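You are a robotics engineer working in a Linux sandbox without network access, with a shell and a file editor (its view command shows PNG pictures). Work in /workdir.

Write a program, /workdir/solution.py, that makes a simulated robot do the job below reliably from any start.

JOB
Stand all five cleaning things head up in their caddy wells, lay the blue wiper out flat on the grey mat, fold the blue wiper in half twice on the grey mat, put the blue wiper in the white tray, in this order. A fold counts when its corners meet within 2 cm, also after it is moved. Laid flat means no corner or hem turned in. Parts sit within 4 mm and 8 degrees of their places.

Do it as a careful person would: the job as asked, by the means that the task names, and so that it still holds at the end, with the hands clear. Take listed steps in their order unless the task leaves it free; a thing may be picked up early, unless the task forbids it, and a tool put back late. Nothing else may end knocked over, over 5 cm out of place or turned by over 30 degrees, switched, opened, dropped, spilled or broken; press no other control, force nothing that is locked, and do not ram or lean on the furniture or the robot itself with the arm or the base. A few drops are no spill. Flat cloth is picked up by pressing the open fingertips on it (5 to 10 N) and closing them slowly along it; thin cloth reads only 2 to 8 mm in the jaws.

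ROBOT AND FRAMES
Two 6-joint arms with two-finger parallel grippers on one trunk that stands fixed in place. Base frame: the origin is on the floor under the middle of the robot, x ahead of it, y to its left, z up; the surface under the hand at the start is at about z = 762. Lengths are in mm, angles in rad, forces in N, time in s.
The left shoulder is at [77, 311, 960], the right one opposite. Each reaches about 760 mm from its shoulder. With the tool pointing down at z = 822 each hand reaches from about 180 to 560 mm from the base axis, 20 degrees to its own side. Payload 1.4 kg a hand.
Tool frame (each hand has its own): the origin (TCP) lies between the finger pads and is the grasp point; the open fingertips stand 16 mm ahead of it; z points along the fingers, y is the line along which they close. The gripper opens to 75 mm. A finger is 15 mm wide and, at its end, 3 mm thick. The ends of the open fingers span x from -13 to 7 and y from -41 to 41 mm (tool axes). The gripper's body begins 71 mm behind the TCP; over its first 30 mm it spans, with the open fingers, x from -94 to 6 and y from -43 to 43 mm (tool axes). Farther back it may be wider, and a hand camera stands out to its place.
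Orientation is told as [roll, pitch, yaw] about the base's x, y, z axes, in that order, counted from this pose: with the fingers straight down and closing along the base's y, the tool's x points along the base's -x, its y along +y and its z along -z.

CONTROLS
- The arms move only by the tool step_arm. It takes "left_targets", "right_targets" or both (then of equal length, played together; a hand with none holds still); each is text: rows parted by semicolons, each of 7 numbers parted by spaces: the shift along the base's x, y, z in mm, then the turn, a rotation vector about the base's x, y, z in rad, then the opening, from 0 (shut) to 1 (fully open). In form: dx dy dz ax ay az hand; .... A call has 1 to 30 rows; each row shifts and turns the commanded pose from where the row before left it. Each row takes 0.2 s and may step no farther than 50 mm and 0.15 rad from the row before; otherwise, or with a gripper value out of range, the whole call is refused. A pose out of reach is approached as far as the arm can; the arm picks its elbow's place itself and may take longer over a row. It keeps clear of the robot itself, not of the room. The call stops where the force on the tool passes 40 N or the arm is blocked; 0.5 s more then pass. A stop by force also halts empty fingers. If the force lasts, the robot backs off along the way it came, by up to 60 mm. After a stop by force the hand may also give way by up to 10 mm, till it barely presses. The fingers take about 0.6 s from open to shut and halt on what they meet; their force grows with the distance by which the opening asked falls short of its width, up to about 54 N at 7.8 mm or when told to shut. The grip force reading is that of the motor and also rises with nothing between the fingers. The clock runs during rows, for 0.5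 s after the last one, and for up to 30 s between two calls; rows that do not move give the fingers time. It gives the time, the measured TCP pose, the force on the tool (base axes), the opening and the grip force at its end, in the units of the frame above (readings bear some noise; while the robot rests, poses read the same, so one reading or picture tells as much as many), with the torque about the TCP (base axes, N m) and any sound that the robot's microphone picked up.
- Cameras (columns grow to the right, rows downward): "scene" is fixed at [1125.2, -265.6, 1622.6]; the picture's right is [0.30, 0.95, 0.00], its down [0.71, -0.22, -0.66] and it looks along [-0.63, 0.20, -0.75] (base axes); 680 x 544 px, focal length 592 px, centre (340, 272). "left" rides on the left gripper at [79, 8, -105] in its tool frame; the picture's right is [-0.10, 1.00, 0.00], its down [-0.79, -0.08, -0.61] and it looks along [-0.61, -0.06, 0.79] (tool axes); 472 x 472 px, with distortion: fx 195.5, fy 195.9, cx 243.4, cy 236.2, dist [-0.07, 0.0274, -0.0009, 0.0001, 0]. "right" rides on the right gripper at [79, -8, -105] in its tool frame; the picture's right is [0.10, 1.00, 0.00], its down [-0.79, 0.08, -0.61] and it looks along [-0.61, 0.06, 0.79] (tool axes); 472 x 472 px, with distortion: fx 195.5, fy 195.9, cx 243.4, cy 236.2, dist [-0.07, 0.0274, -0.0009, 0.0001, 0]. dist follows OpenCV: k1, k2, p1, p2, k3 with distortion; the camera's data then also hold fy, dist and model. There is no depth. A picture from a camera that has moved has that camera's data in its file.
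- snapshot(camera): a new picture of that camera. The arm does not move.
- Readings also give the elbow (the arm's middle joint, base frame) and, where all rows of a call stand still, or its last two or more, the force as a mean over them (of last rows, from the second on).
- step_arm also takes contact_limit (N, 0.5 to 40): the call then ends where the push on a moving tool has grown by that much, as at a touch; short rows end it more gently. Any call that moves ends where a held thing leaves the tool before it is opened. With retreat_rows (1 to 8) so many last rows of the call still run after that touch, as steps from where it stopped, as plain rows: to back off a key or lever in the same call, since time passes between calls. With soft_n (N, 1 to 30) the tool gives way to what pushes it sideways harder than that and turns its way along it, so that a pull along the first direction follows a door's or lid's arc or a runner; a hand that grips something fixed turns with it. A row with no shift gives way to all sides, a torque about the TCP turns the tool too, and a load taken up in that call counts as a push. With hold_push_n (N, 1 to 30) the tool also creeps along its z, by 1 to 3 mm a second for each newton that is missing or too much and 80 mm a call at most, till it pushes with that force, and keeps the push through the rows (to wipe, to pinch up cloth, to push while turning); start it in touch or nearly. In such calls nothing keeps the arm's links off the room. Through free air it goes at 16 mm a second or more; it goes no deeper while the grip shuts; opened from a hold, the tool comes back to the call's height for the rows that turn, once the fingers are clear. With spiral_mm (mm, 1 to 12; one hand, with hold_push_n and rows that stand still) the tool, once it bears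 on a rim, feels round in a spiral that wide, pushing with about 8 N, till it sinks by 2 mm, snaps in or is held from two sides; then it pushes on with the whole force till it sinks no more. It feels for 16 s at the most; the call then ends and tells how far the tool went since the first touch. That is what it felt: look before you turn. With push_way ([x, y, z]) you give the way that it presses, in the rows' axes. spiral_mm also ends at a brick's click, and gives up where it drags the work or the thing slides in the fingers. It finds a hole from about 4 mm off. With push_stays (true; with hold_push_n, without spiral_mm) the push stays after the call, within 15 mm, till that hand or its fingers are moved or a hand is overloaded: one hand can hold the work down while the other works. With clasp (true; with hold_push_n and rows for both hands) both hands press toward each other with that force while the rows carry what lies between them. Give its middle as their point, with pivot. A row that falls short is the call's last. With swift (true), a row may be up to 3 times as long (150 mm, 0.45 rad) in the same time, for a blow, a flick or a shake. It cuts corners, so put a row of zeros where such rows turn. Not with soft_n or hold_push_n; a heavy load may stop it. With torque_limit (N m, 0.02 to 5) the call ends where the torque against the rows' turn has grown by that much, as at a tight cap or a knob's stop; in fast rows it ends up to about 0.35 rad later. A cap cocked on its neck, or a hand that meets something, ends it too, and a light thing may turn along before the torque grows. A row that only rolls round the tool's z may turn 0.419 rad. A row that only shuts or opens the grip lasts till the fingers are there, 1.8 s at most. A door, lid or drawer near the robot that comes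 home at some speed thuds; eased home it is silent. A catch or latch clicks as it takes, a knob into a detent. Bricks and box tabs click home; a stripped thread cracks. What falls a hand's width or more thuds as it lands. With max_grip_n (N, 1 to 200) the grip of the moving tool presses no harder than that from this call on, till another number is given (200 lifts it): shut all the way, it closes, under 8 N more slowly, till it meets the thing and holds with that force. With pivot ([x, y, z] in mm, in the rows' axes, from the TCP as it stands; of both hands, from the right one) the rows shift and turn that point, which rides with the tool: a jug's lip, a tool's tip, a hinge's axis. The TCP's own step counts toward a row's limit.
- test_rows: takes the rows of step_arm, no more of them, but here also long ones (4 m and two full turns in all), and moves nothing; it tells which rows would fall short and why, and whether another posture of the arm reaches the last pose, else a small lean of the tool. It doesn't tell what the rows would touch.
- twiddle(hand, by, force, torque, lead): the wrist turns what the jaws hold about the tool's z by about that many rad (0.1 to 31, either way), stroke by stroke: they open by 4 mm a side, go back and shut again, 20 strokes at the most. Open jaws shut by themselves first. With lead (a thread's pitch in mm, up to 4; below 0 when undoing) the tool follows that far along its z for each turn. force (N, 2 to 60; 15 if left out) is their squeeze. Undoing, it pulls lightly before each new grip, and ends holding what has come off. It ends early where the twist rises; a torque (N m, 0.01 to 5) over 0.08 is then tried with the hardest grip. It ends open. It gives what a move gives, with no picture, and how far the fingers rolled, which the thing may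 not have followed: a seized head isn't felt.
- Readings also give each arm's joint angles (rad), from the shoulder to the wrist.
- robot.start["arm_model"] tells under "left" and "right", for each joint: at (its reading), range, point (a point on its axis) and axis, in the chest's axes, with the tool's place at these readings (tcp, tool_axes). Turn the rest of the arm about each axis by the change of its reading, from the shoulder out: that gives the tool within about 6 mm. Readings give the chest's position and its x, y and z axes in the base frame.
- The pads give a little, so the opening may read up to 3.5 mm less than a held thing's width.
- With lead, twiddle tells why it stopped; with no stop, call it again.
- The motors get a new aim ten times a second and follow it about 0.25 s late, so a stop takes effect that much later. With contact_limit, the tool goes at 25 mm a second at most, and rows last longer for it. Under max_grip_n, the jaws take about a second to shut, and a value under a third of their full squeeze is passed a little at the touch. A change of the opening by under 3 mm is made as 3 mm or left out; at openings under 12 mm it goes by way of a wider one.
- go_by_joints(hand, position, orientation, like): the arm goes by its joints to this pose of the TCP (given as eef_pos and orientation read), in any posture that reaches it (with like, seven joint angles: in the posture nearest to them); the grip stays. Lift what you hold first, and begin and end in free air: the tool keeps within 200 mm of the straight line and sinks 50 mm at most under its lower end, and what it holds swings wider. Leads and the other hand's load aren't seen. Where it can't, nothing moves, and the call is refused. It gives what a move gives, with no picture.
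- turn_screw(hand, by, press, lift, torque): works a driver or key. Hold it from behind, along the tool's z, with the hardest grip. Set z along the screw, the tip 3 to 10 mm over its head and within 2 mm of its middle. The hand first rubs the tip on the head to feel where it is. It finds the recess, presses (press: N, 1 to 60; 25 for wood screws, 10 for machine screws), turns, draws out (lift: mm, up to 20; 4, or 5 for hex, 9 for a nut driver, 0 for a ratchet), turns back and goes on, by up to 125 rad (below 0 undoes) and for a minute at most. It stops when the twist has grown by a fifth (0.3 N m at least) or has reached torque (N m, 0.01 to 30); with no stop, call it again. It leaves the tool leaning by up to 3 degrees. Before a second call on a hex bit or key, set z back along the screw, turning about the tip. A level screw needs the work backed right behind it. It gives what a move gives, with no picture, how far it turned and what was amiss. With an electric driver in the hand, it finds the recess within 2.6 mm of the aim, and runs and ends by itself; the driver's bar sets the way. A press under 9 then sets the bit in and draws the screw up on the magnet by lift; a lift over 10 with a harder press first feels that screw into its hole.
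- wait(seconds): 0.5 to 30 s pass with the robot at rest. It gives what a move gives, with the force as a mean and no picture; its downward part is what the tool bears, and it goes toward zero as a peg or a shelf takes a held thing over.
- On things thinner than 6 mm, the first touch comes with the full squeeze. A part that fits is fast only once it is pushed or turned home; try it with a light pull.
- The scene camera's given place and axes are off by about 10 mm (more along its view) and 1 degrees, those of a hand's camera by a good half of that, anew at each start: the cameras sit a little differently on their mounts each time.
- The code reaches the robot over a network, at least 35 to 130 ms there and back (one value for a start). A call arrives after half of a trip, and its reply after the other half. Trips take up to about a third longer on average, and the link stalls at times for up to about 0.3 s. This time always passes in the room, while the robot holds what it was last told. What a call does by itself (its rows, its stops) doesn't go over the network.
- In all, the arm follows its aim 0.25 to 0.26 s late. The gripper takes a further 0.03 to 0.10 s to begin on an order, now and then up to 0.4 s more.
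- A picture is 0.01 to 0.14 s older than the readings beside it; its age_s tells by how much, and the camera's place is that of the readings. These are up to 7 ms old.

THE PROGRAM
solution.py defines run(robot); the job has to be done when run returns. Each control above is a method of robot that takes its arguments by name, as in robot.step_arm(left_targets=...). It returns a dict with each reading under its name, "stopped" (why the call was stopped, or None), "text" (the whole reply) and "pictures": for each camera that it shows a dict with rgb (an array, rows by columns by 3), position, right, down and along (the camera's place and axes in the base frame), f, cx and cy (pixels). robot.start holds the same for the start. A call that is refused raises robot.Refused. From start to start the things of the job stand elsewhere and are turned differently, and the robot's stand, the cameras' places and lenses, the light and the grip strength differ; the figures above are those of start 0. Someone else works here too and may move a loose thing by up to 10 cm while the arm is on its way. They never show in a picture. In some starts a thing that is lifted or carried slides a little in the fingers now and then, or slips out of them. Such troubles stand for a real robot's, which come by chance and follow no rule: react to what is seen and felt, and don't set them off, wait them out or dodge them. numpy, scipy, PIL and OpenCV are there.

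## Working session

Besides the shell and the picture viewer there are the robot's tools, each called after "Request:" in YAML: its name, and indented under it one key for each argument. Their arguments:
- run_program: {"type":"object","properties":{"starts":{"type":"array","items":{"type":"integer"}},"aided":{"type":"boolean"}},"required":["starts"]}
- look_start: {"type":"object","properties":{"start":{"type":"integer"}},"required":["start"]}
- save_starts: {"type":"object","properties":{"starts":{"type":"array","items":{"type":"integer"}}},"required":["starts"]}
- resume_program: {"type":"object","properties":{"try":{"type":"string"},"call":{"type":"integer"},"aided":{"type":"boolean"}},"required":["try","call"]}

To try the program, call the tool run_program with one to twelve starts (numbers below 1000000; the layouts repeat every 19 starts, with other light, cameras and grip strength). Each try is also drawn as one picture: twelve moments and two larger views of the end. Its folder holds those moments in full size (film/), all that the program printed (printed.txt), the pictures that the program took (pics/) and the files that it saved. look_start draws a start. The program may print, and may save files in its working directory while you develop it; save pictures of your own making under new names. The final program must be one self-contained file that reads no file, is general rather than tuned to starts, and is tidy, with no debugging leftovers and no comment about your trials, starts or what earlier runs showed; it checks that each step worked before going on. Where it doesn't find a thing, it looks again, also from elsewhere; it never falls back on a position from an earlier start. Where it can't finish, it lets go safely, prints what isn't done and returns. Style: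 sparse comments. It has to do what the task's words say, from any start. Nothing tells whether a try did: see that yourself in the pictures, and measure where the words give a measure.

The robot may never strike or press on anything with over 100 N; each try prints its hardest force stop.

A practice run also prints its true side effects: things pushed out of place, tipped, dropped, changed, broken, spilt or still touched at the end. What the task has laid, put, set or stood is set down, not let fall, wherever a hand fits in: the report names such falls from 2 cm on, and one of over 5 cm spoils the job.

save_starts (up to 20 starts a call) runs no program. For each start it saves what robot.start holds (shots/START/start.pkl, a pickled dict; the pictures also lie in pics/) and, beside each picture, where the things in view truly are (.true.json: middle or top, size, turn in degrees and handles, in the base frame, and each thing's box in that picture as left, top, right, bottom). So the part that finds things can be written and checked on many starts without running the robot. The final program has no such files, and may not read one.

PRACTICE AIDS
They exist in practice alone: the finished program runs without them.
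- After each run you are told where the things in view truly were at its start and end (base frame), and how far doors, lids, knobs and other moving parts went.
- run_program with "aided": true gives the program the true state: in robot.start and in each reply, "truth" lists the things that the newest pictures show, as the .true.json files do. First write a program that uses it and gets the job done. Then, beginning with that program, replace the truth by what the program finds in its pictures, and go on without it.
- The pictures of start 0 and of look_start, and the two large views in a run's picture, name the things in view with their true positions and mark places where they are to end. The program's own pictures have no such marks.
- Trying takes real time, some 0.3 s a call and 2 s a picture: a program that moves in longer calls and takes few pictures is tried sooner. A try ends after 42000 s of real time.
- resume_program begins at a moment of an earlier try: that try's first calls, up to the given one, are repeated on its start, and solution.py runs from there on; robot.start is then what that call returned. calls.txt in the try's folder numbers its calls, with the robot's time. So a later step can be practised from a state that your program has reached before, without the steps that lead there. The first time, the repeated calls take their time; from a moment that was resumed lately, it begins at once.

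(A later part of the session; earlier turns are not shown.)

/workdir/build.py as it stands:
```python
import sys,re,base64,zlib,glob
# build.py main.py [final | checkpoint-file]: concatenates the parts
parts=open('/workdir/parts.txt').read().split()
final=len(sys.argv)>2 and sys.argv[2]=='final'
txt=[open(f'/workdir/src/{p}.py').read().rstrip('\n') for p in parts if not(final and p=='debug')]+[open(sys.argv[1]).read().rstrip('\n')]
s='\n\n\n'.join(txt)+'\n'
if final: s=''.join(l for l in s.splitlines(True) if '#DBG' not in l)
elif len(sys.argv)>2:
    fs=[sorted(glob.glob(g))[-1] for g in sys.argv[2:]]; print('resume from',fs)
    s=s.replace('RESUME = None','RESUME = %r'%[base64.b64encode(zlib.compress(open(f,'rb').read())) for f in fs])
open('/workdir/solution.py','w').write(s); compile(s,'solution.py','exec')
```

View /workdir/v/a.png

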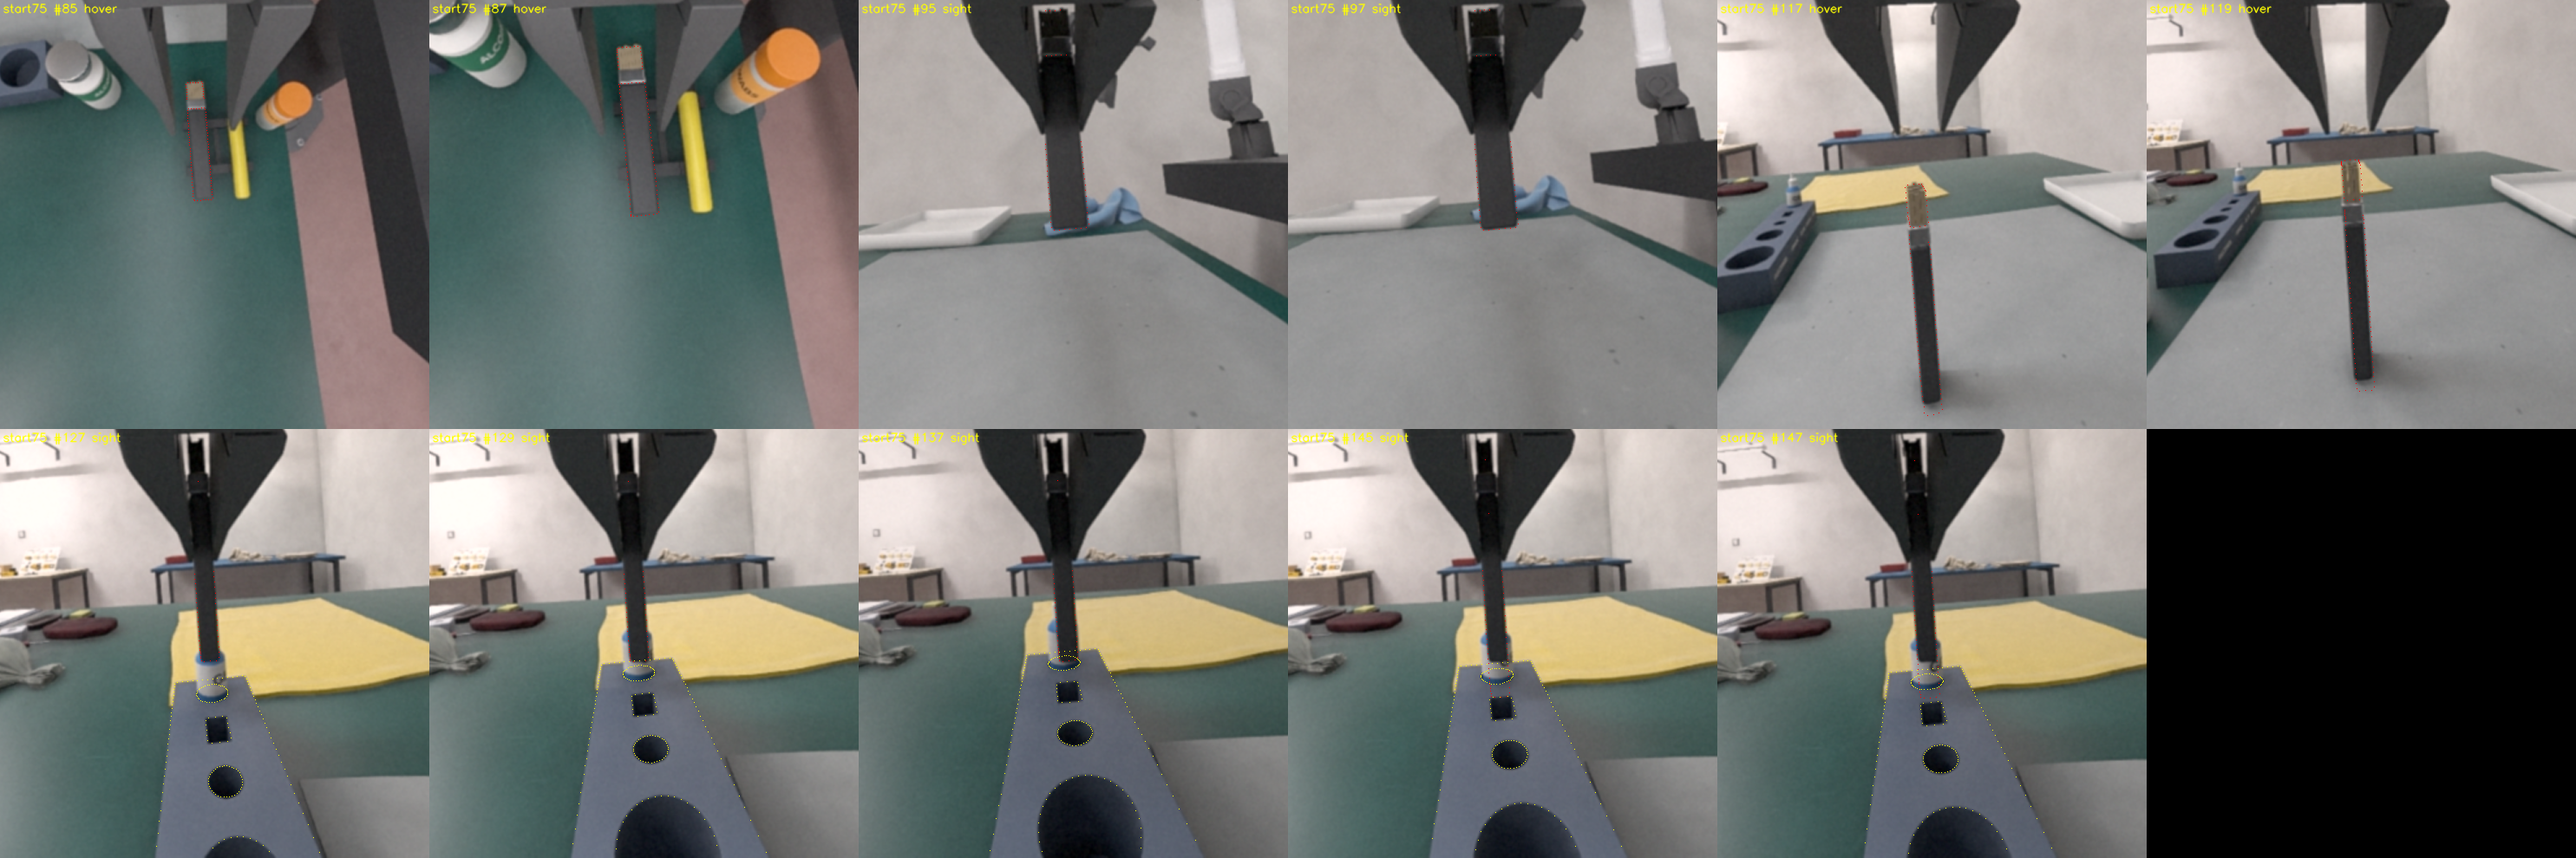

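```bash
cd /workdir && cat parts.txt && wc -l src/*.py && cat m.sh && cat ed.py
```

```text
geom debug kin cam shape models arm space rig find plan stow sheet cloth folds
   148 src/arm.py
   115 src/cam.py
   510 src/cloth.py
   103 src/debug.py
   114 src/find.py
   169 src/folds.py
    80 src/geom.py
    86 src/kin.py
    32 src/lab.py
    52 src/main.py
    38 src/models.py
   148 src/plan.py
   267 src/rig.py
   172 src/shape.py
    95 src/sheet.py
    54 src/space.py
   295 src/stow.py
  2478 total
#!/bin/bash
# m.sh [final | checkpoints...] builds the real program (dev build unless final)
python3 /workdir/build.py /workdir/src/main.py "$@"
import re
class Ed:
    def __init__(s,f): s.f='/workdir/src/'+f; s.s=open(s.f).read()
    def sub(s,a,b):
        assert s.s.count(a)==1,(s.s.count(a),a); s.s=s.s.replace(a,b)
    def method(s,name,new):
        m=re.search(r'(    @staticmethod\n)?    def %s\(.*?(?=\n    def |\n    @|\n\n\n|\Z)'%name,s.s,re.S); assert m,name
        rest=s.s[m.end():]; s.s=s.s[:m.start()]+(new.rstrip('\n')+('' if rest.startswith('\n\n') else '\n') if new else '')+(rest if new else rest[1:])
    def save(s): open(s.f,'w').write(s.s)
```

```bash
cd /workdir && cat src/cloth.py
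```

```text
SIDE = 294.0
# The fingertips close along `out`; with a share of 1 only the finger on that side travels.
Pinch = namedtuple("Pinch", "point out width share force tilt", defaults=(0.0, 8.5, 0.0))


def upright(yaw):
    return tool_pose((0, 0, 0), yaw)


def yaw_of(T):
    return bearing(level(T[:3, 1])) - np.pi / 2


class Wiper:
    """Handles the blue wiper and lays it out flat."""

    def __init__(self, rig):
        self.rig, self.left, self.right = rig, rig.left, rig.right
        self.mat = rig.mat.pose[:3, 3]
        self.sideways = dict.fromkeys((self.right, self.left), -np.pi / 2)
        self.sheet, self.holds, self.doubled = None, {}, False
        self.random, self.doubt = np.random.default_rng(0), 0

    def survey(self, z=MAT_TOP):
        self.rig.park()
        STATE["tag"] = "survey"  #DBG
        return self.glance(z)

    def glance(self, z):
        self.sheet = Sheet(self.rig.look("scene"), [body for name, body in self.rig.solids.items() if name != "tray"], z)
        report(self)  #DBG
        return self.sheet

    def stances(self, arm, pinch, facing):
        """Ways for this hand to make the pinch, best first: cost and the poses above, at and after it."""
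        found = []
        yaws = bearing(pinch.out) + vec(-1, 1) * np.pi / 2
        for yaw in yaws if facing is None else yaws[np.cos(yaws - facing) > 0]:
            for lean in (0, 0.1, -0.1, 0.2, -0.2, 0.3, -0.3, 0.4, -0.4, 0.5, 0.6, 0.7):
                T = at_tip(pinch.point, rot(pinch.tilt * np.cross(Z, pinch.out)) @ tool_pose((0, 0, 0), yaw, lean, yaw)[:3, :3])
                poses = np.array([shifted(T, 65 * Z), T, shifted(T, -pinch.out * pinch.share * pinch.width / 2)])
                if arm.reaches(poses, 0.08).all() and arm.reaches(arm.pushing(T, -pinch.force * Z), 0) and room(arm.balls(poses, pinch.width), self.rig.solids.values()).min() > 8:
                    found.append((abs(lean) + 0.1 * abs(arm.joints_for(T)[5]), poses))
        return sorted(found, key=lambda stance: stance[0])

    def choose(self, pinches, yaws=None):
        options = [[(cost, arm, poses) for cost, poses in self.stances(arm, pinch, (yaws or {}).get(arm))] for arm, pinch in pinches.items()]
        holding = [arm.balls([arm.aim]) for arm in self.holds if arm not in pinches]
        for choice in sorted(itertools.product(*options), key=lambda choice: sum(option[0] for option in choice)):
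            balls = [arm.balls(poses, 45) for _, arm, poses in choice] + holding
            if len(balls) == 1 or apart(*balls).min() > 15:
                return {arm: poses for _, arm, poses in choice}
        return None

    def approach(self, aim, arms, yaws):
        """Brings the hands over the places that aim(sheet) names, and corrects these by a look from there."""
        rig, wanted = self.rig, lambda: {arm: pinch for arm, pinch in aim(self.sheet).items() if arm in arms}
        for arm in rig.arms.values():
            if arm not in arms and arm not in self.holds:
                rig.park(arm)
        pinches = wanted()
        poses = self.choose(pinches, yaws)
        for _ in range(3):
            if not poses:
                raise Trouble("the hands can't get at the blue wiper")
            for arm, pinch in pinches.items():
                rig.travel(arm, poses[arm][0], pinch.width / 75)
            STATE["tag"] = "hover"  #DBG
            for arm, pinch in pinches.items():
                self.sheet.refine(rig.learn(arm), pinch.point)
            planned, pinches = pinches, wanted()
            log("refined", [pinches[arm].point - planned[arm].point for arm in pinches])  #DBG
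            poses = self.choose(pinches, {arm: yaw_of(poses[arm][1]) for arm in poses})
            if poses and all(norm(pinches[arm].point - planned[arm].point) < 25 for arm in pinches):
                return pinches, poses
        raise Trouble("the blue wiper isn't where it was seen")

    def take(self, aim, yaws=None):
        arms = list(aim(self.sheet))
        for harder in range(3):
            pinches, poses = self.approach(aim, arms, yaws)
            self.pinch({arm: pinch._replace(force=pinch.force + harder) for arm, pinch in pinches.items()}, poses)
            arms = [arm for arm in arms if arm.gap < 0.5]
            if not arms:
                return
            for arm in arms:
                del self.holds[arm]
        raise Trouble("the fingers don't get hold of the blue wiper")

    def lower(self, goals, height=12):
        """Comes down to just over the poses; gives how far each hand has to aim aside to get there."""
        above = {arm: shifted(goal, height * Z) for arm, goal in goals.items()}
        self.rig.move(above, 20)
        self.rig.settle(above, 2.0, 2)
        return {arm: level(tip_of(arm.aim) - tip_of(above[arm])) for arm in goals}

    def pinch(self, pinches, poses):
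        """Presses the fingertips on the cloth and closes them along it, so that it rises between them."""
        rig, lags = self.rig, self.lower({arm: poses[arm][1] for arm in poses})
        # Rows without any shift would wait for the fingers.
        pushes = {arm: [shifted(arm.pushing(T, -pinch.force * Z), lags[arm] - k % 2 * 0.2 * Z)
                        for k, T in enumerate([poses[arm][1], *between(*poses[arm][1:], 7)])] for arm, pinch in pinches.items()}
        rig.move({arm: [shifted(poses[arm][1], lags[arm]), pushes[arm][0]] for arm in poses}, 8)
        STATE["tag"] = "pressed"; [log("pressed", arm.side, arm.tip - pinches[arm].point, arm.force) for arm in poses]  #DBG
        for rows in (7, 4, 2):
            closing = {arm: np.linspace(arm.opening, 0, rows + 1)[1:] for arm in poses}
            if rig.play({arm: path[-rows:] for arm, path in pushes.items()}, closing):
                break
        self.holds.update({arm: (pinches[arm], poses[arm][2]) for arm in poses})
        rig.grip({arm: 0.0 for arm in poses}, 3 if any(arm.opening for arm in poses) else 1)
        rig.move({arm: shifted(poses[arm][2], 25 * Z) for arm in poses}, 12)
        STATE["tag"] = "lifted"; [(self.rig.look(arm.side), log("lifted", arm.side, "GAP", arm.gap)) for arm in poses]  #DBG

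    def check_holds(self):
        if any(arm.gap < 0.5 for arm in self.holds):
            raise Trouble("the fingers don't hold the blue wiper")

    def route(self, goals, speed=20, square=False, starts=None):
        return {arm: leaned(arm, path, square) for arm, path in self.rig.plan(goals, speed, starts).items()}

    def carry(self, goals, speed=20, square=False):
        paths = self.route(goals, speed, square)
        if not self.rig.allows(paths, -4):
            raise Trouble("there is no room to carry the blue wiper")
        for _ in range(3):
            finished = self.rig.play(paths)
            self.check_holds()
            if finished:
                return
            if max(norm(arm.force) for arm in paths) > 25:
                break
            done = sum(np.linalg.norm(tip_of(path) - arm.tip, axis=1) for arm, path in paths.items()).argmin()
            paths = {arm: path[done:] for arm, path in paths.items()}
        raise Trouble("the arms were stopped with the blue wiper")

    def first_allowed(self, options, square=False, margin=10):
        """The first of these lists of poses that the arms can follow."""
        for goals in options:
            if self.rig.allows(self.route(goals, 45, square, {arm: poses[0] for arm, poses in goals.items()}), margin):
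                return goals
        raise Trouble("there is no room to lay the blue wiper down")

    def unpinch(self):
        """Opens the fingers along the surface, which draws the pleat between them flat again."""
        rig, paths, openings = self.rig, {}, {}
        for arm in self.holds:
            pinch, taken = self.holds[arm]
            out = unit(level(arm.aim[:3, :3] @ taken[:3, :3].T @ pinch.out))
            down = shifted(arm.aim, (pinch.point[2] - tip_of(arm.aim)[2]) * Z)
            paths[arm] = [arm.pushing(shifted(down, out * pinch.share * pinch.width * k / 16), -4 * Z) for k in (0, 0, *range(9))]
            openings[arm] = np.r_[0, 0, np.linspace(0, pinch.width / 75, 9)]
        rig.play(paths, openings)
        STATE["tag"] = "opened"; [rig.look(arm.side) for arm in paths]  #DBG
        self.withdraw(*paths)

    def withdraw(self, *arms):
        openings = {arm: np.maximum(arm.opening, (0, 0, 0.3, 0.6)) for arm in arms}
        self.rig.play({arm: leaned(arm, between(arm.aim, shifted(arm.aim, 60 * Z), 4)) for arm in arms}, openings)
        for arm in arms:
            del self.holds[arm]

    def let_go(self):
        """Leaves the wiper to one hand, which lays it down over the mat."""
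        rig, arms = self.rig, sorted(self.holds, key=lambda arm: (arm.gap > 0.5, -arm.sign))
        for arm in arms:
            if arm is arms[-1] and arm.gap > 0.5 and arm.tip[2] > MAT_TOP + 40:
                spots = (vec(0, -30, max(arm.tip[2] - MAT_TOP, 200)), vec(-20, 60, 60), vec(-30, 130, 12))
                rig.play(self.route({arm: [at_tip(self.place() + spot * vec(1, arm.sign, 1), upright(0)) for spot in spots]}, 25))
            rig.grip({arm: 0.5}, 3)
            rig.play(self.route({arm: shifted(arm.aim, vec(0, 30 * arm.sign, 50))}, 15))
            del self.holds[arm]
            rig.park(arm)

    def tighten(self, expected, square=False):
        """Moves the hands apart until the cloth between them is taut; gives their distance."""
        for _ in range(14):
            way = unit(level(self.left.tip - self.right.tip))
            self.carry({arm: shifted(arm.aim, way * arm.sign * 8) for arm in self.holds}, square=square)
            span = norm(self.left.tip - self.right.tip)
            if norm(tip_of(self.left.aim) - tip_of(self.right.aim)) - span > (14 if span > expected else 26):
                break
        log("span %.0f" % span, self.left.force, self.right.force)  #DBG
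        return span

    @staticmethod
    def along_edge(sheet, corner, turn):
        """A pinch on the edge, a little way counter-clockwise from a corner."""
        along = unit(sheet.ring[(corner.index + 45) % len(sheet.ring)] - corner.point)
        inward = np.cross(Z, along)
        return Pinch(sheet.edge_point(corner.point + 75 * along, -inward) + (16 + 18 * abs(turn)) * inward, rot(turn * Z) @ -along, 54)

    def hang_up(self, top):
        """Lifts the wiper high with the right hand, by its edge, so that no corner is crushed."""
        arm = self.right
        tips = sorted(self.sheet.corners, key=lambda corner: 25 * corner.angle - corner.point[1] + self.random.normal(0, self.doubt))
        # The broad sides of the fingers face away from the heap, or they would clamp its folds.
        facing = lambda pinch: {arm: bearing(np.cross(Z, pinch.out))}

        def handy(sheet, point, leeway):
            pinch = lambda turn: self.along_edge(sheet, sheet.corner_near(point), turn)
            able = lambda turn: all(self.choose({arm: pinch(turn + more)}, facing(pinch(turn))) for more in {-leeway, leeway})
            return next(map(pinch, filter(able, (0, -0.2, 0.2, -0.4, 0.4, -0.6, -0.8))), None)

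        tip, first = next(((tip, pinch) for tip in tips if (pinch := handy(self.sheet, tip.point, 0.12))), (None, None))
        if not tip:
            raise Trouble("the right hand can't get at the blue wiper's edge")
        judge(self, "drag", tip.point)  #DBG
        self.take(lambda sheet: {arm: handy(sheet, tip.point, 0) or first}, facing(first))
        halfway = at_tip((arm.tip + top) / 2 + 80 * Z, upright(wrap(yaw_of(arm.aim)) / 2))
        self.carry({arm: [shifted(arm.aim, 100 * Z), halfway, at_tip(top, upright(-0.5))]}, 30)

    def hanging(self, view, centre):
        """The hanging wiper's picture, cast on an upright plane through this point; and that plane's level axis."""
        across = unit(np.cross(centre - view.eye, Z))
        heights, runs = np.arange(MAT_TOP + 40, self.right.tip[2] - 90, 2.0), np.arange(-130, 131, 2.0)
        grid = level(centre) + heights[:, None, None] * Z + runs[:, None] * across
        labels, count = ndimage.label(view.evidence(grid, "wiper")[0] > 0.5)
        if not count:
            raise Trouble("the hanging wiper isn't in sight")
        return grid[labels == 1 + np.bincount(labels.ravel())[1:].argmax()], across

    def lowest(self, views, guess):
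        """Where the views' rays through the wiper's lowest point meet, and by how much they miss."""
        rays = []
        for view in views:
            points = self.hanging(view, guess)[0]
            rays.append(unit(points[points[:, 2] < points[:, 2].min() + 5].mean(0) - view.eye))
        asides = [np.eye(3) - np.outer(ray, ray) for ray in rays]
        tip = np.linalg.solve(sum(asides) + 0.003 * np.eye(3), sum(aside @ view.eye for aside, view in zip(asides, views)) + 0.003 * guess)
        return tip, max(norm(aside @ (tip - view.eye)) for aside, view in zip(asides, views))

    def section(self, views, point):
        """The middle, the length and the heading of the wiper's level section near this point."""
        axes, ends = [], []
        for view in views:
            points, across = self.hanging(view, point)
            runs = (points[np.abs(points[:, 2] - point[2]) < 4] - point) @ across
            if not len(runs):
                raise Trouble("the hanging wiper isn't in sight")
            axes.append(across[:2])
            ends.append((runs.min(), runs.max()))
        middle = np.linalg.lstsq(np.r_[axes, 0.2 * np.eye(2)], np.r_[np.mean(ends, 1), 0, 0], rcond=None)[0]
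        widths = np.ptp(ends, axis=1)
        chords = [(length, way) for length in range(50, 101, 10) for way in np.arange(-2.7, 0.4, 0.1)]
        length, way = min(chords, key=lambda chord: norm(np.hypot(chord[0] * (axes @ heading(chord[1])[:2]), 22) - widths) + abs(chord[0] - 75) / 5)
        log("NOTE section", widths.round(), middle.round(), length, round(way, 1))  #DBG
        return point + vec(*middle, 0), length, way

    def catch(self):
        """Takes the hanging wiper in the left hand, by its edge just above the lowest corner."""
        rig, arm, views, tip = self.rig, self.left, [], self.right.tip - 300 * Z
        facing = lambda point, way, back: at_tip(point - back * heading(way), tool_pose((0, 0, 0), way, 1.4, way)[:3, :3])
        STATE["tag"] = "air"  #DBG
        for way in (-1.7, -0.5, -1.1):
            rig.travel(arm, facing(tip + 60 * Z, way, 125), 1.0)
            rig.wait(0.5)
            views.append(rig.look(arm.side))
            tip, miss = self.lowest(views, tip)
        rig.look("scene"); log("NOTE tip", (tip - self.right.tip).round(), "miss %.0f" % miss, (own_corners(rig) - tip).round().astype(int).tolist())  #DBG
        middle, length, way = self.section(views, tip + 48 * Z)
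        edge = middle - (length / 2 - 20) * heading(way)
        way = np.clip(way, -1.7, -0.6)
        rig.travel(arm, facing(edge, way, 70))
        rig.settle({arm: facing(edge, way, 70)}, 3, 1)
        rig.move({arm: shifted(arm.aim, 70 * heading(way))}, 14)
        rig.look(arm.side)  #DBG
        rig.grip({arm: 0.0}, 6)
        rig.look(arm.side); log("NOTE caught", arm.gap, (own_corners(rig) - arm.tip).round().astype(int).tolist() if rig.look("scene") else "")  #DBG
        if arm.gap > 0.5:
            self.holds[arm] = None
        return arm in self.holds

    def lay(self, way, yaws, square, aside=(0, 0)):
        """Hangs the wiper taut between the hands and draws it down on the mat, going ahead (1) or back (-1)."""
        def poses(spots, span):
            splays = [np.interp(spot[2] - MAT_TOP, (40, 250), (0, 0.25)) for spot in spots]
            return {arm: [at_tip(spot + arm.sign * span / 2 * Y, rot(-arm.sign * splay * X) @ upright(yaws[arm])[:3, :3])
                          for spot, splay in zip(spots, splays)] for arm in yaws}

        span, middle = norm(self.left.tip - self.right.tip), vec(400, self.mat[1] - 15, MAT_TOP)
        rises = (poses([middle + vec(dx, 0, z), middle + 320 * Z], span) for z in (200, 120) for dx in (0, 50, -50))
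        rise = self.first_allowed(({arm: [arm.aim, shifted(arm.aim, 50 * Z), *path] for arm, path in rise.items()} for rise in rises), square, 0)
        self.carry(rise, 25, square)
        span = self.tighten(SIDE - 82, square)
        STATE["tag"] = "hang"; self.rig.look("scene")  #DBG
        shifts = ((0, 0), (15, 0), (-15, 0), (0, -15), (30, 0), (-30, 0), (-15, -25), (15, -25), (0, -50))
        steps = lambda drag: ((SIDE + drag, SIDE + 2), (SIDE + drag - 70, SIDE - 26), (drag - 10, 45), (drag - 45, 20), (0, 6))
        lays = self.first_allowed((poses([self.place(dx, dy) + vec(*aside, 0) + vec(way * (SIDE / 2 - 10 - back), 0, z) for back, z in steps(drag)], span)
                                   for drag in (100, 80, 60) for dx, dy in shifts), square, 5)
        self.carry(lays, 20, square)
        STATE["tag"] = "down"; self.rig.look("scene")  #DBG

    def place(self, dx=0, dy=0):
        """Where on the mat the wiper is to lie: within easy reach, and away from the caddy."""
        caddy = self.rig.solids["caddy"]
        crowded = caddy.gap(self.mat + np.outer(np.linspace(-150, 150, 7), X) + vec(0, SIDE / 2, 10)).min() < 110
        return self.mat + vec(np.clip(430 - self.mat[0], -15, 15) + dx, (-28 if crowded else np.clip(-self.mat[1], -12, 12)) + dy, 0)

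    def pair(self, first, second):
        """Pinches at two points that close along the line between them."""
        right, left = sorted((first, second), key=lambda point: point[1])
        share = np.clip((norm(left - right) - 165) / 45, 0, 1)
        return {self.right: Pinch(right, unit(right - left), 45, share), self.left: Pinch(left, unit(left - right), 45, share)}

    def at_hem(self, sheet, first, second):
        """Pinches on the edge between two corners, which follow each other counter-clockwise."""
        first, second = (sheet.corner_near(point).point for point in (first, second))
        along = unit(second - first)
        edges = [sheet.edge_point(point, np.cross(along, Z)) for point in (first + 31 * along, second - 31 * along)]
        return self.pair(*(edge + 11 * np.cross(Z, along) for edge in edges))

    def hems(self):
        """Pairs of corners that may be the ends of a clean hem, the likeliest first."""
        sheet, found = self.sheet, []
        for a, b in itertools.permutations(sheet.corners, 2):
            along, edge = b.point - a.point, sheet.stretch(a.index, b.index)
            bulge = np.cross(edge - a.point, unit(along))[:, 2]
            if 230 < norm(along) < SIDE + 30 and len(edge) * sheet.CELL < 1.5 * norm(along) and abs(unit(along)[1]) > 0.4:
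                cost = (abs(norm(along) - SIDE) / 40 + np.abs(np.r_[bulge[:30], bulge[-30:]]).max() / 15 + np.ptp(bulge) / 70
                        + sum(max(0, abs(corner.angle - 1.55) - 0.15) for corner in (a, b)) * 2 + 0.1 * (along[1] < 0))
                if self.doubled:
                    # The crease lies nearest, and a true corner has trailed farthest.
                    cost += (sheet.ring[:, 0].max() - max(a.point[0], b.point[0])) / 40 + 0.8 * (along[0] > 30) + 3 * (along[1] < 0)
                found.append((cost, a.point, b.point))
        return sorted(found, key=lambda hem: hem[0])

    def on_mat(self, points=None, margin=0):
        return (np.abs(apply(inv(self.rig.mat.pose), self.sheet.ring if points is None else points)[:, :2]) < MAT_HALF - margin).all()

    def nearer_first(self, point):
        return sorted(self.rig.arms.values(), key=lambda arm: -arm.sign * point[1])

    def examine(self, corners):
        """Improves the outline round these corners by a close look at each."""
        rig = self.rig
        for corner in sorted(corners, key=lambda corner: -corner[0]):
            arm = self.nearer_first(corner)[0]
            far = corner[0] > self.sheet.middle[0]
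            goals = (leaned(arm, at_tip(corner + vec(-20 if far else 75, 0, z), upright(0)))[0] for z in (60, 100, 140))
            goal = next((goal for goal in goals if room(arm.balls([goal], 75), rig.solids.values()).min() > 12), None)
            if goal is not None:
                if apart(arm.balls([goal], 75), rig.other(arm).balls([rig.other(arm).aim])).min() < 60:
                    rig.park(rig.other(arm))
                rig.travel(arm, goal, 1.0)
                STATE["tag"] = "examine"  #DBG
                self.sheet.refine(rig.learn(arm), corner, 130)

    def stance(self, pinch, arms):
        return next(((arm, stances[0][1]) for arm in arms if (stances := self.stances(arm, pinch, None))), (None, None))

    def iron(self, corner, out, reach):
        """Pins the cloth with one finger, sweeps a turned-up corner outward with the other and presses it down."""
        rig, width, tilt = self.rig, min(75, reach - 6), 0.15
        pinch = Pinch(corner - (reach - width / 2 - 9) * out, out, width, 1 + 18 / width, 4, -tilt)
        arm, poses = self.stance(pinch, self.nearer_first(corner))
        if not arm:
            return
        _, end, begin = poses
        rig.park(rig.other(arm))
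        rig.travel(arm, leaned(arm, shifted(begin, 65 * Z))[0], 0.0)
        STATE["tag"] = "hover"; rig.look(arm.side)  #DBG
        lag = self.lower({arm: begin}, 25)[arm]
        swept = shifted(end, width / 2 * tilt * Z)
        flat = at_tip(tip_of(end), rot((tilt + 0.03) * np.cross(Z, out)) @ end[:3, :3])
        pushes = [arm.pushing(T, -pinch.force * Z) for T in [begin, begin, *between(begin, swept, 8), *between(swept, flat, 3), flat, flat]]
        path = np.array([shifted(T, lag) for T in [*between(shifted(begin, 25 * Z), begin, 3), *pushes]])
        rig.play({arm: leaned(arm, path, True, 0.02)}, {arm: np.r_[[0] * 4, np.linspace(0, 1, 9), [1] * 5] * width / 75})
        STATE["tag"] = "opened"; rig.look(arm.side); log("ironed", arm.tip - tip_of(flat), arm.force)  #DBG
        rig.play(self.route({arm: shifted(arm.aim, 65 * Z)}, 15))

    def flaws(self):
        """How far the spread wiper is from flat: in size, along its hems, and at each corner as seen from two sides."""
        blunt = self.sheet.misfit(SIDE, SIDE)[2]
        self.examine(self.sheet.quad())
        size, stray, closer = self.sheet.misfit(SIDE, SIDE)
        log("NOTE flaws", round(size), round(stray), blunt.round(), closer.round(), "true", miss_of(self))  #DBG
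        return size, stray, np.sort([blunt, closer], 0)

    def across(self, sheet, share):
        """Pinches on the left and right hems, this share of the way from the near corners to the far ones."""
        corners, pinches = sheet.quad(), {}
        for arm, near, far in ((self.right, *corners[:2]), (self.left, *corners[:1:-1])):
            along = unit(far - near)
            out = arm.sign * np.cross(Z, along)
            point = sheet.edge_point(near + share * (far - near), out) - (16 - 4 * arm.sign) * out
            pinches[arm] = Pinch(point, heading(max(bearing(along), bearing(point - arm.chain.base) - 0.45)), 42)
        return pinches

    def abreast(self, yaws, spots, span, lean=0.3):
        """Poses with the hands to the left and right of these spots, tilted ahead as they near the level z = 0."""
        tilts = [np.interp(spot[2], (30, 120), (0.7, 0)) for spot in spots]
        leans = {self.right: 0.3, self.left: lean} if yaws is self.sideways else dict.fromkeys(yaws, 0)
        return {arm: [at_tip(spot + arm.sign * span / 2 * Y, rot(-tilt * Y) @ tool_pose((0, 0, 0), yaw, leans[arm], -arm.sign * np.pi / 2)[:3, :3])
                      for spot, tilt in zip(spots, tilts)] for arm, yaw in yaws.items()}

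    def lay_doubled(self, yaws, drop, ends=None):
        """Draws the hanging wiper taut and lays it down toward the robot, doubled along the line between the hands."""
        def lay(lean, drag, end):
            steps = ((drop + drag, drop + 7), (drop + drag - 80, drop - 21), (drag - 35, 40), (drag - 70, 20), (0, 8))
            spots = np.array([vec(back, 0, z) for back, z in steps])
            if slanting:
                # A corner hangs beyond each hand: the left one is trailed out sideways, the right one is kept off the mat.
                spots += [(0, 20, 0), (0, 20, 0), (0, 20, 25), (0, -5, 15), (0, -40, 3)]
            paths = self.abreast(yaws, spots, span, lean)
            paths[self.right] = [shifted(T, slanting * z * Z) for T, z in zip(paths[self.right], (0, 0, 25, 40, 52))]
            return {arm: end @ [*path, shifted(path[-1], vec(0, 45 * arm.sign, 7))] for arm, path in paths.items()}

        slanting, span = yaws is not self.sideways, self.tighten(SIDE - 34) + 5
        STATE["tag"] = "hang"; self.rig.look("scene")  #DBG
        if ends is None:
            x, y = max(self.mat[0] - 170, 315), min(self.place()[1], self.mat[1] - np.clip(self.mat[1] / 2, -12, 42))
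            ends = [pose((x + dx, y + dy, MAT_TOP)) for dx in (0, 15, 30, 50) for dy in (0, 15, -10, 30, -30, 55, -55)]
        paths = self.first_allowed((lay(lean, drag, end) for drag in (110, 95, 80, 60) for end in ends for lean in (0.3, 0.05)), False, 4)
        self.carry({arm: path[:-1] for arm, path in paths.items()}, 18)
        STATE["tag"] = "down"; self.rig.look("scene")  #DBG

    def slip_off(self, *arms):
        """Draws the fingers sideways off the crease."""
        left = unit(level(self.left.tip - self.right.tip))
        paths = self.route({arm: [arm.aim, shifted(arm.aim, 45 * arm.sign * left + 7 * Z)] for arm in arms}, 8)
        self.rig.play(paths, {arm: max(0.2, arm.opening) for arm in arms})
        self.withdraw(*arms)
        self.doubled = not self.holds

    def lift_ridge(self, share):
        self.take(lambda sheet: self.across(sheet, share), self.sideways)
        x, y, _ = (self.left.tip + self.right.tip) / 2
        middle = vec(x, min(y, 45), MAT_TOP + share * SIDE + 10)
        self.carry(self.abreast(self.sideways, [middle], norm(self.left.tip - self.right.tip)))

    def lay_slanting(self):
        """Doubles the wiper along a line beside its diagonal, which leaves one whole hem bare."""
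        rig, left, right = self.rig, self.left, self.right
        top, yaws = vec(440, -150, MAT_TOP + 480), {right: -1.2, left: -np.pi / 2}
        self.hang_up(top)
        for spin in (-0.5, 0.5, -1.3, 1.3):
            self.carry({right: at_tip(top, upright(spin))}, 30)
            if self.catch():
                self.carry(self.abreast(yaws, [vec(440, self.mat[1] / 2 - 20, MAT_TOP + 290)], norm(left.tip - right.tip) - 20))
                self.lay_doubled(yaws, 243)
                rig.grip({right: 0.5}, 4)
                return self.slip_off(right, left)
            rig.play(self.route({left: shifted(left.aim, -110 * left.aim[:3, 2])}))
        raise Trouble("the left hand doesn't catch the blue wiper")

    def lay_square(self, limit):
        """Lays the wiper out by its best hem, if there is one that the hands can get at."""
        log("NOTE hems", [round(float(h[0]), 1) for h in self.hems()[:3]])  #DBG
        yaws = {self.right: 0.0, self.left: 0.0}
        for cost, first, second in self.hems():
            if cost < limit and self.choose(self.at_hem(self.sheet, first, second), yaws):
                judge(self, "hem", first, second)  #DBG
                self.take(lambda sheet: self.at_hem(sheet, first, second), yaws)
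                self.doubled = False
                self.lay(np.sign(second[1] - first[1]), yaws, True)
                self.unpinch()
                return True
        return False

    def tidy(self):
        """Irons curled corners; tells whether the wiper then lies flat, and whether a corner stays turned in."""
        for last in (False, True):
            size, stray, (least, most) = self.flaws()
            if last or most.max() < 8:
                break
            for corner, blunt in zip(self.sheet.quad(), most):
                if blunt >= 8:
                    self.iron(corner, unit(corner - self.sheet.middle), np.clip(2 * blunt + 15, 52, 81))
            self.survey()
        turned = least.max() > 8 or most.max() > 15
        return size < 18 and stray < 9 and not turned and self.on_mat(), turned

    def turn_over(self):
        """Brings the underside up, so that what was tucked under can be ironed."""
        self.lift_ridge(0.69)
        self.lay_doubled(self.sideways, 0.69 * SIDE - 21)
        self.slip_off(self.right, self.left)
        self.survey()
        corners = self.sheet.quad()
        self.examine(corners[1:3])
        for k, blunt in zip((1, 2), self.sheet.misfit(SIDE, 0.69 * SIDE)[2][1:3]):
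            log("NOTE turned", k, round(blunt))  #DBG
            if blunt > 9:
                out = unit(unit(corners[k] - corners[k - 1]) + unit(corners[k] - corners[k + 1]))
                self.iron(corners[k], out, np.clip(2 * blunt + 15, 52, 81))
        self.survey()
        self.lay_square(6)

    def spread(self):
        lays = 0
        for _ in range(8):
            try:
                sheet = self.survey()
                checkpoint(self.rig, "spread", doubled=self.doubled, stage=0)  #DBG
                flat, turned = self.tidy() if max(sheet.misfit(SIDE, SIDE)[:2]) < 24 else (False, False)
                if flat:
                    return
                lays += 1
                if lays < 6 and turned and self.choose(self.across(self.sheet, 0.69), self.sideways):
                    self.turn_over()
                elif lays > 4 or sheet.area < (0.4 if self.doubled else 0.75) * SIDE ** 2 or not self.lay_square(2.6):
                    lays = 0
                    self.lay_slanting()
            except Trouble as trouble:
                log("TROUBLE", trouble, why())  #DBG
                self.doubled &= not self.holds
                self.let_go()
            self.doubt = 40
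        self.survey()
        raise Trouble("the blue wiper could not be laid flat")
```

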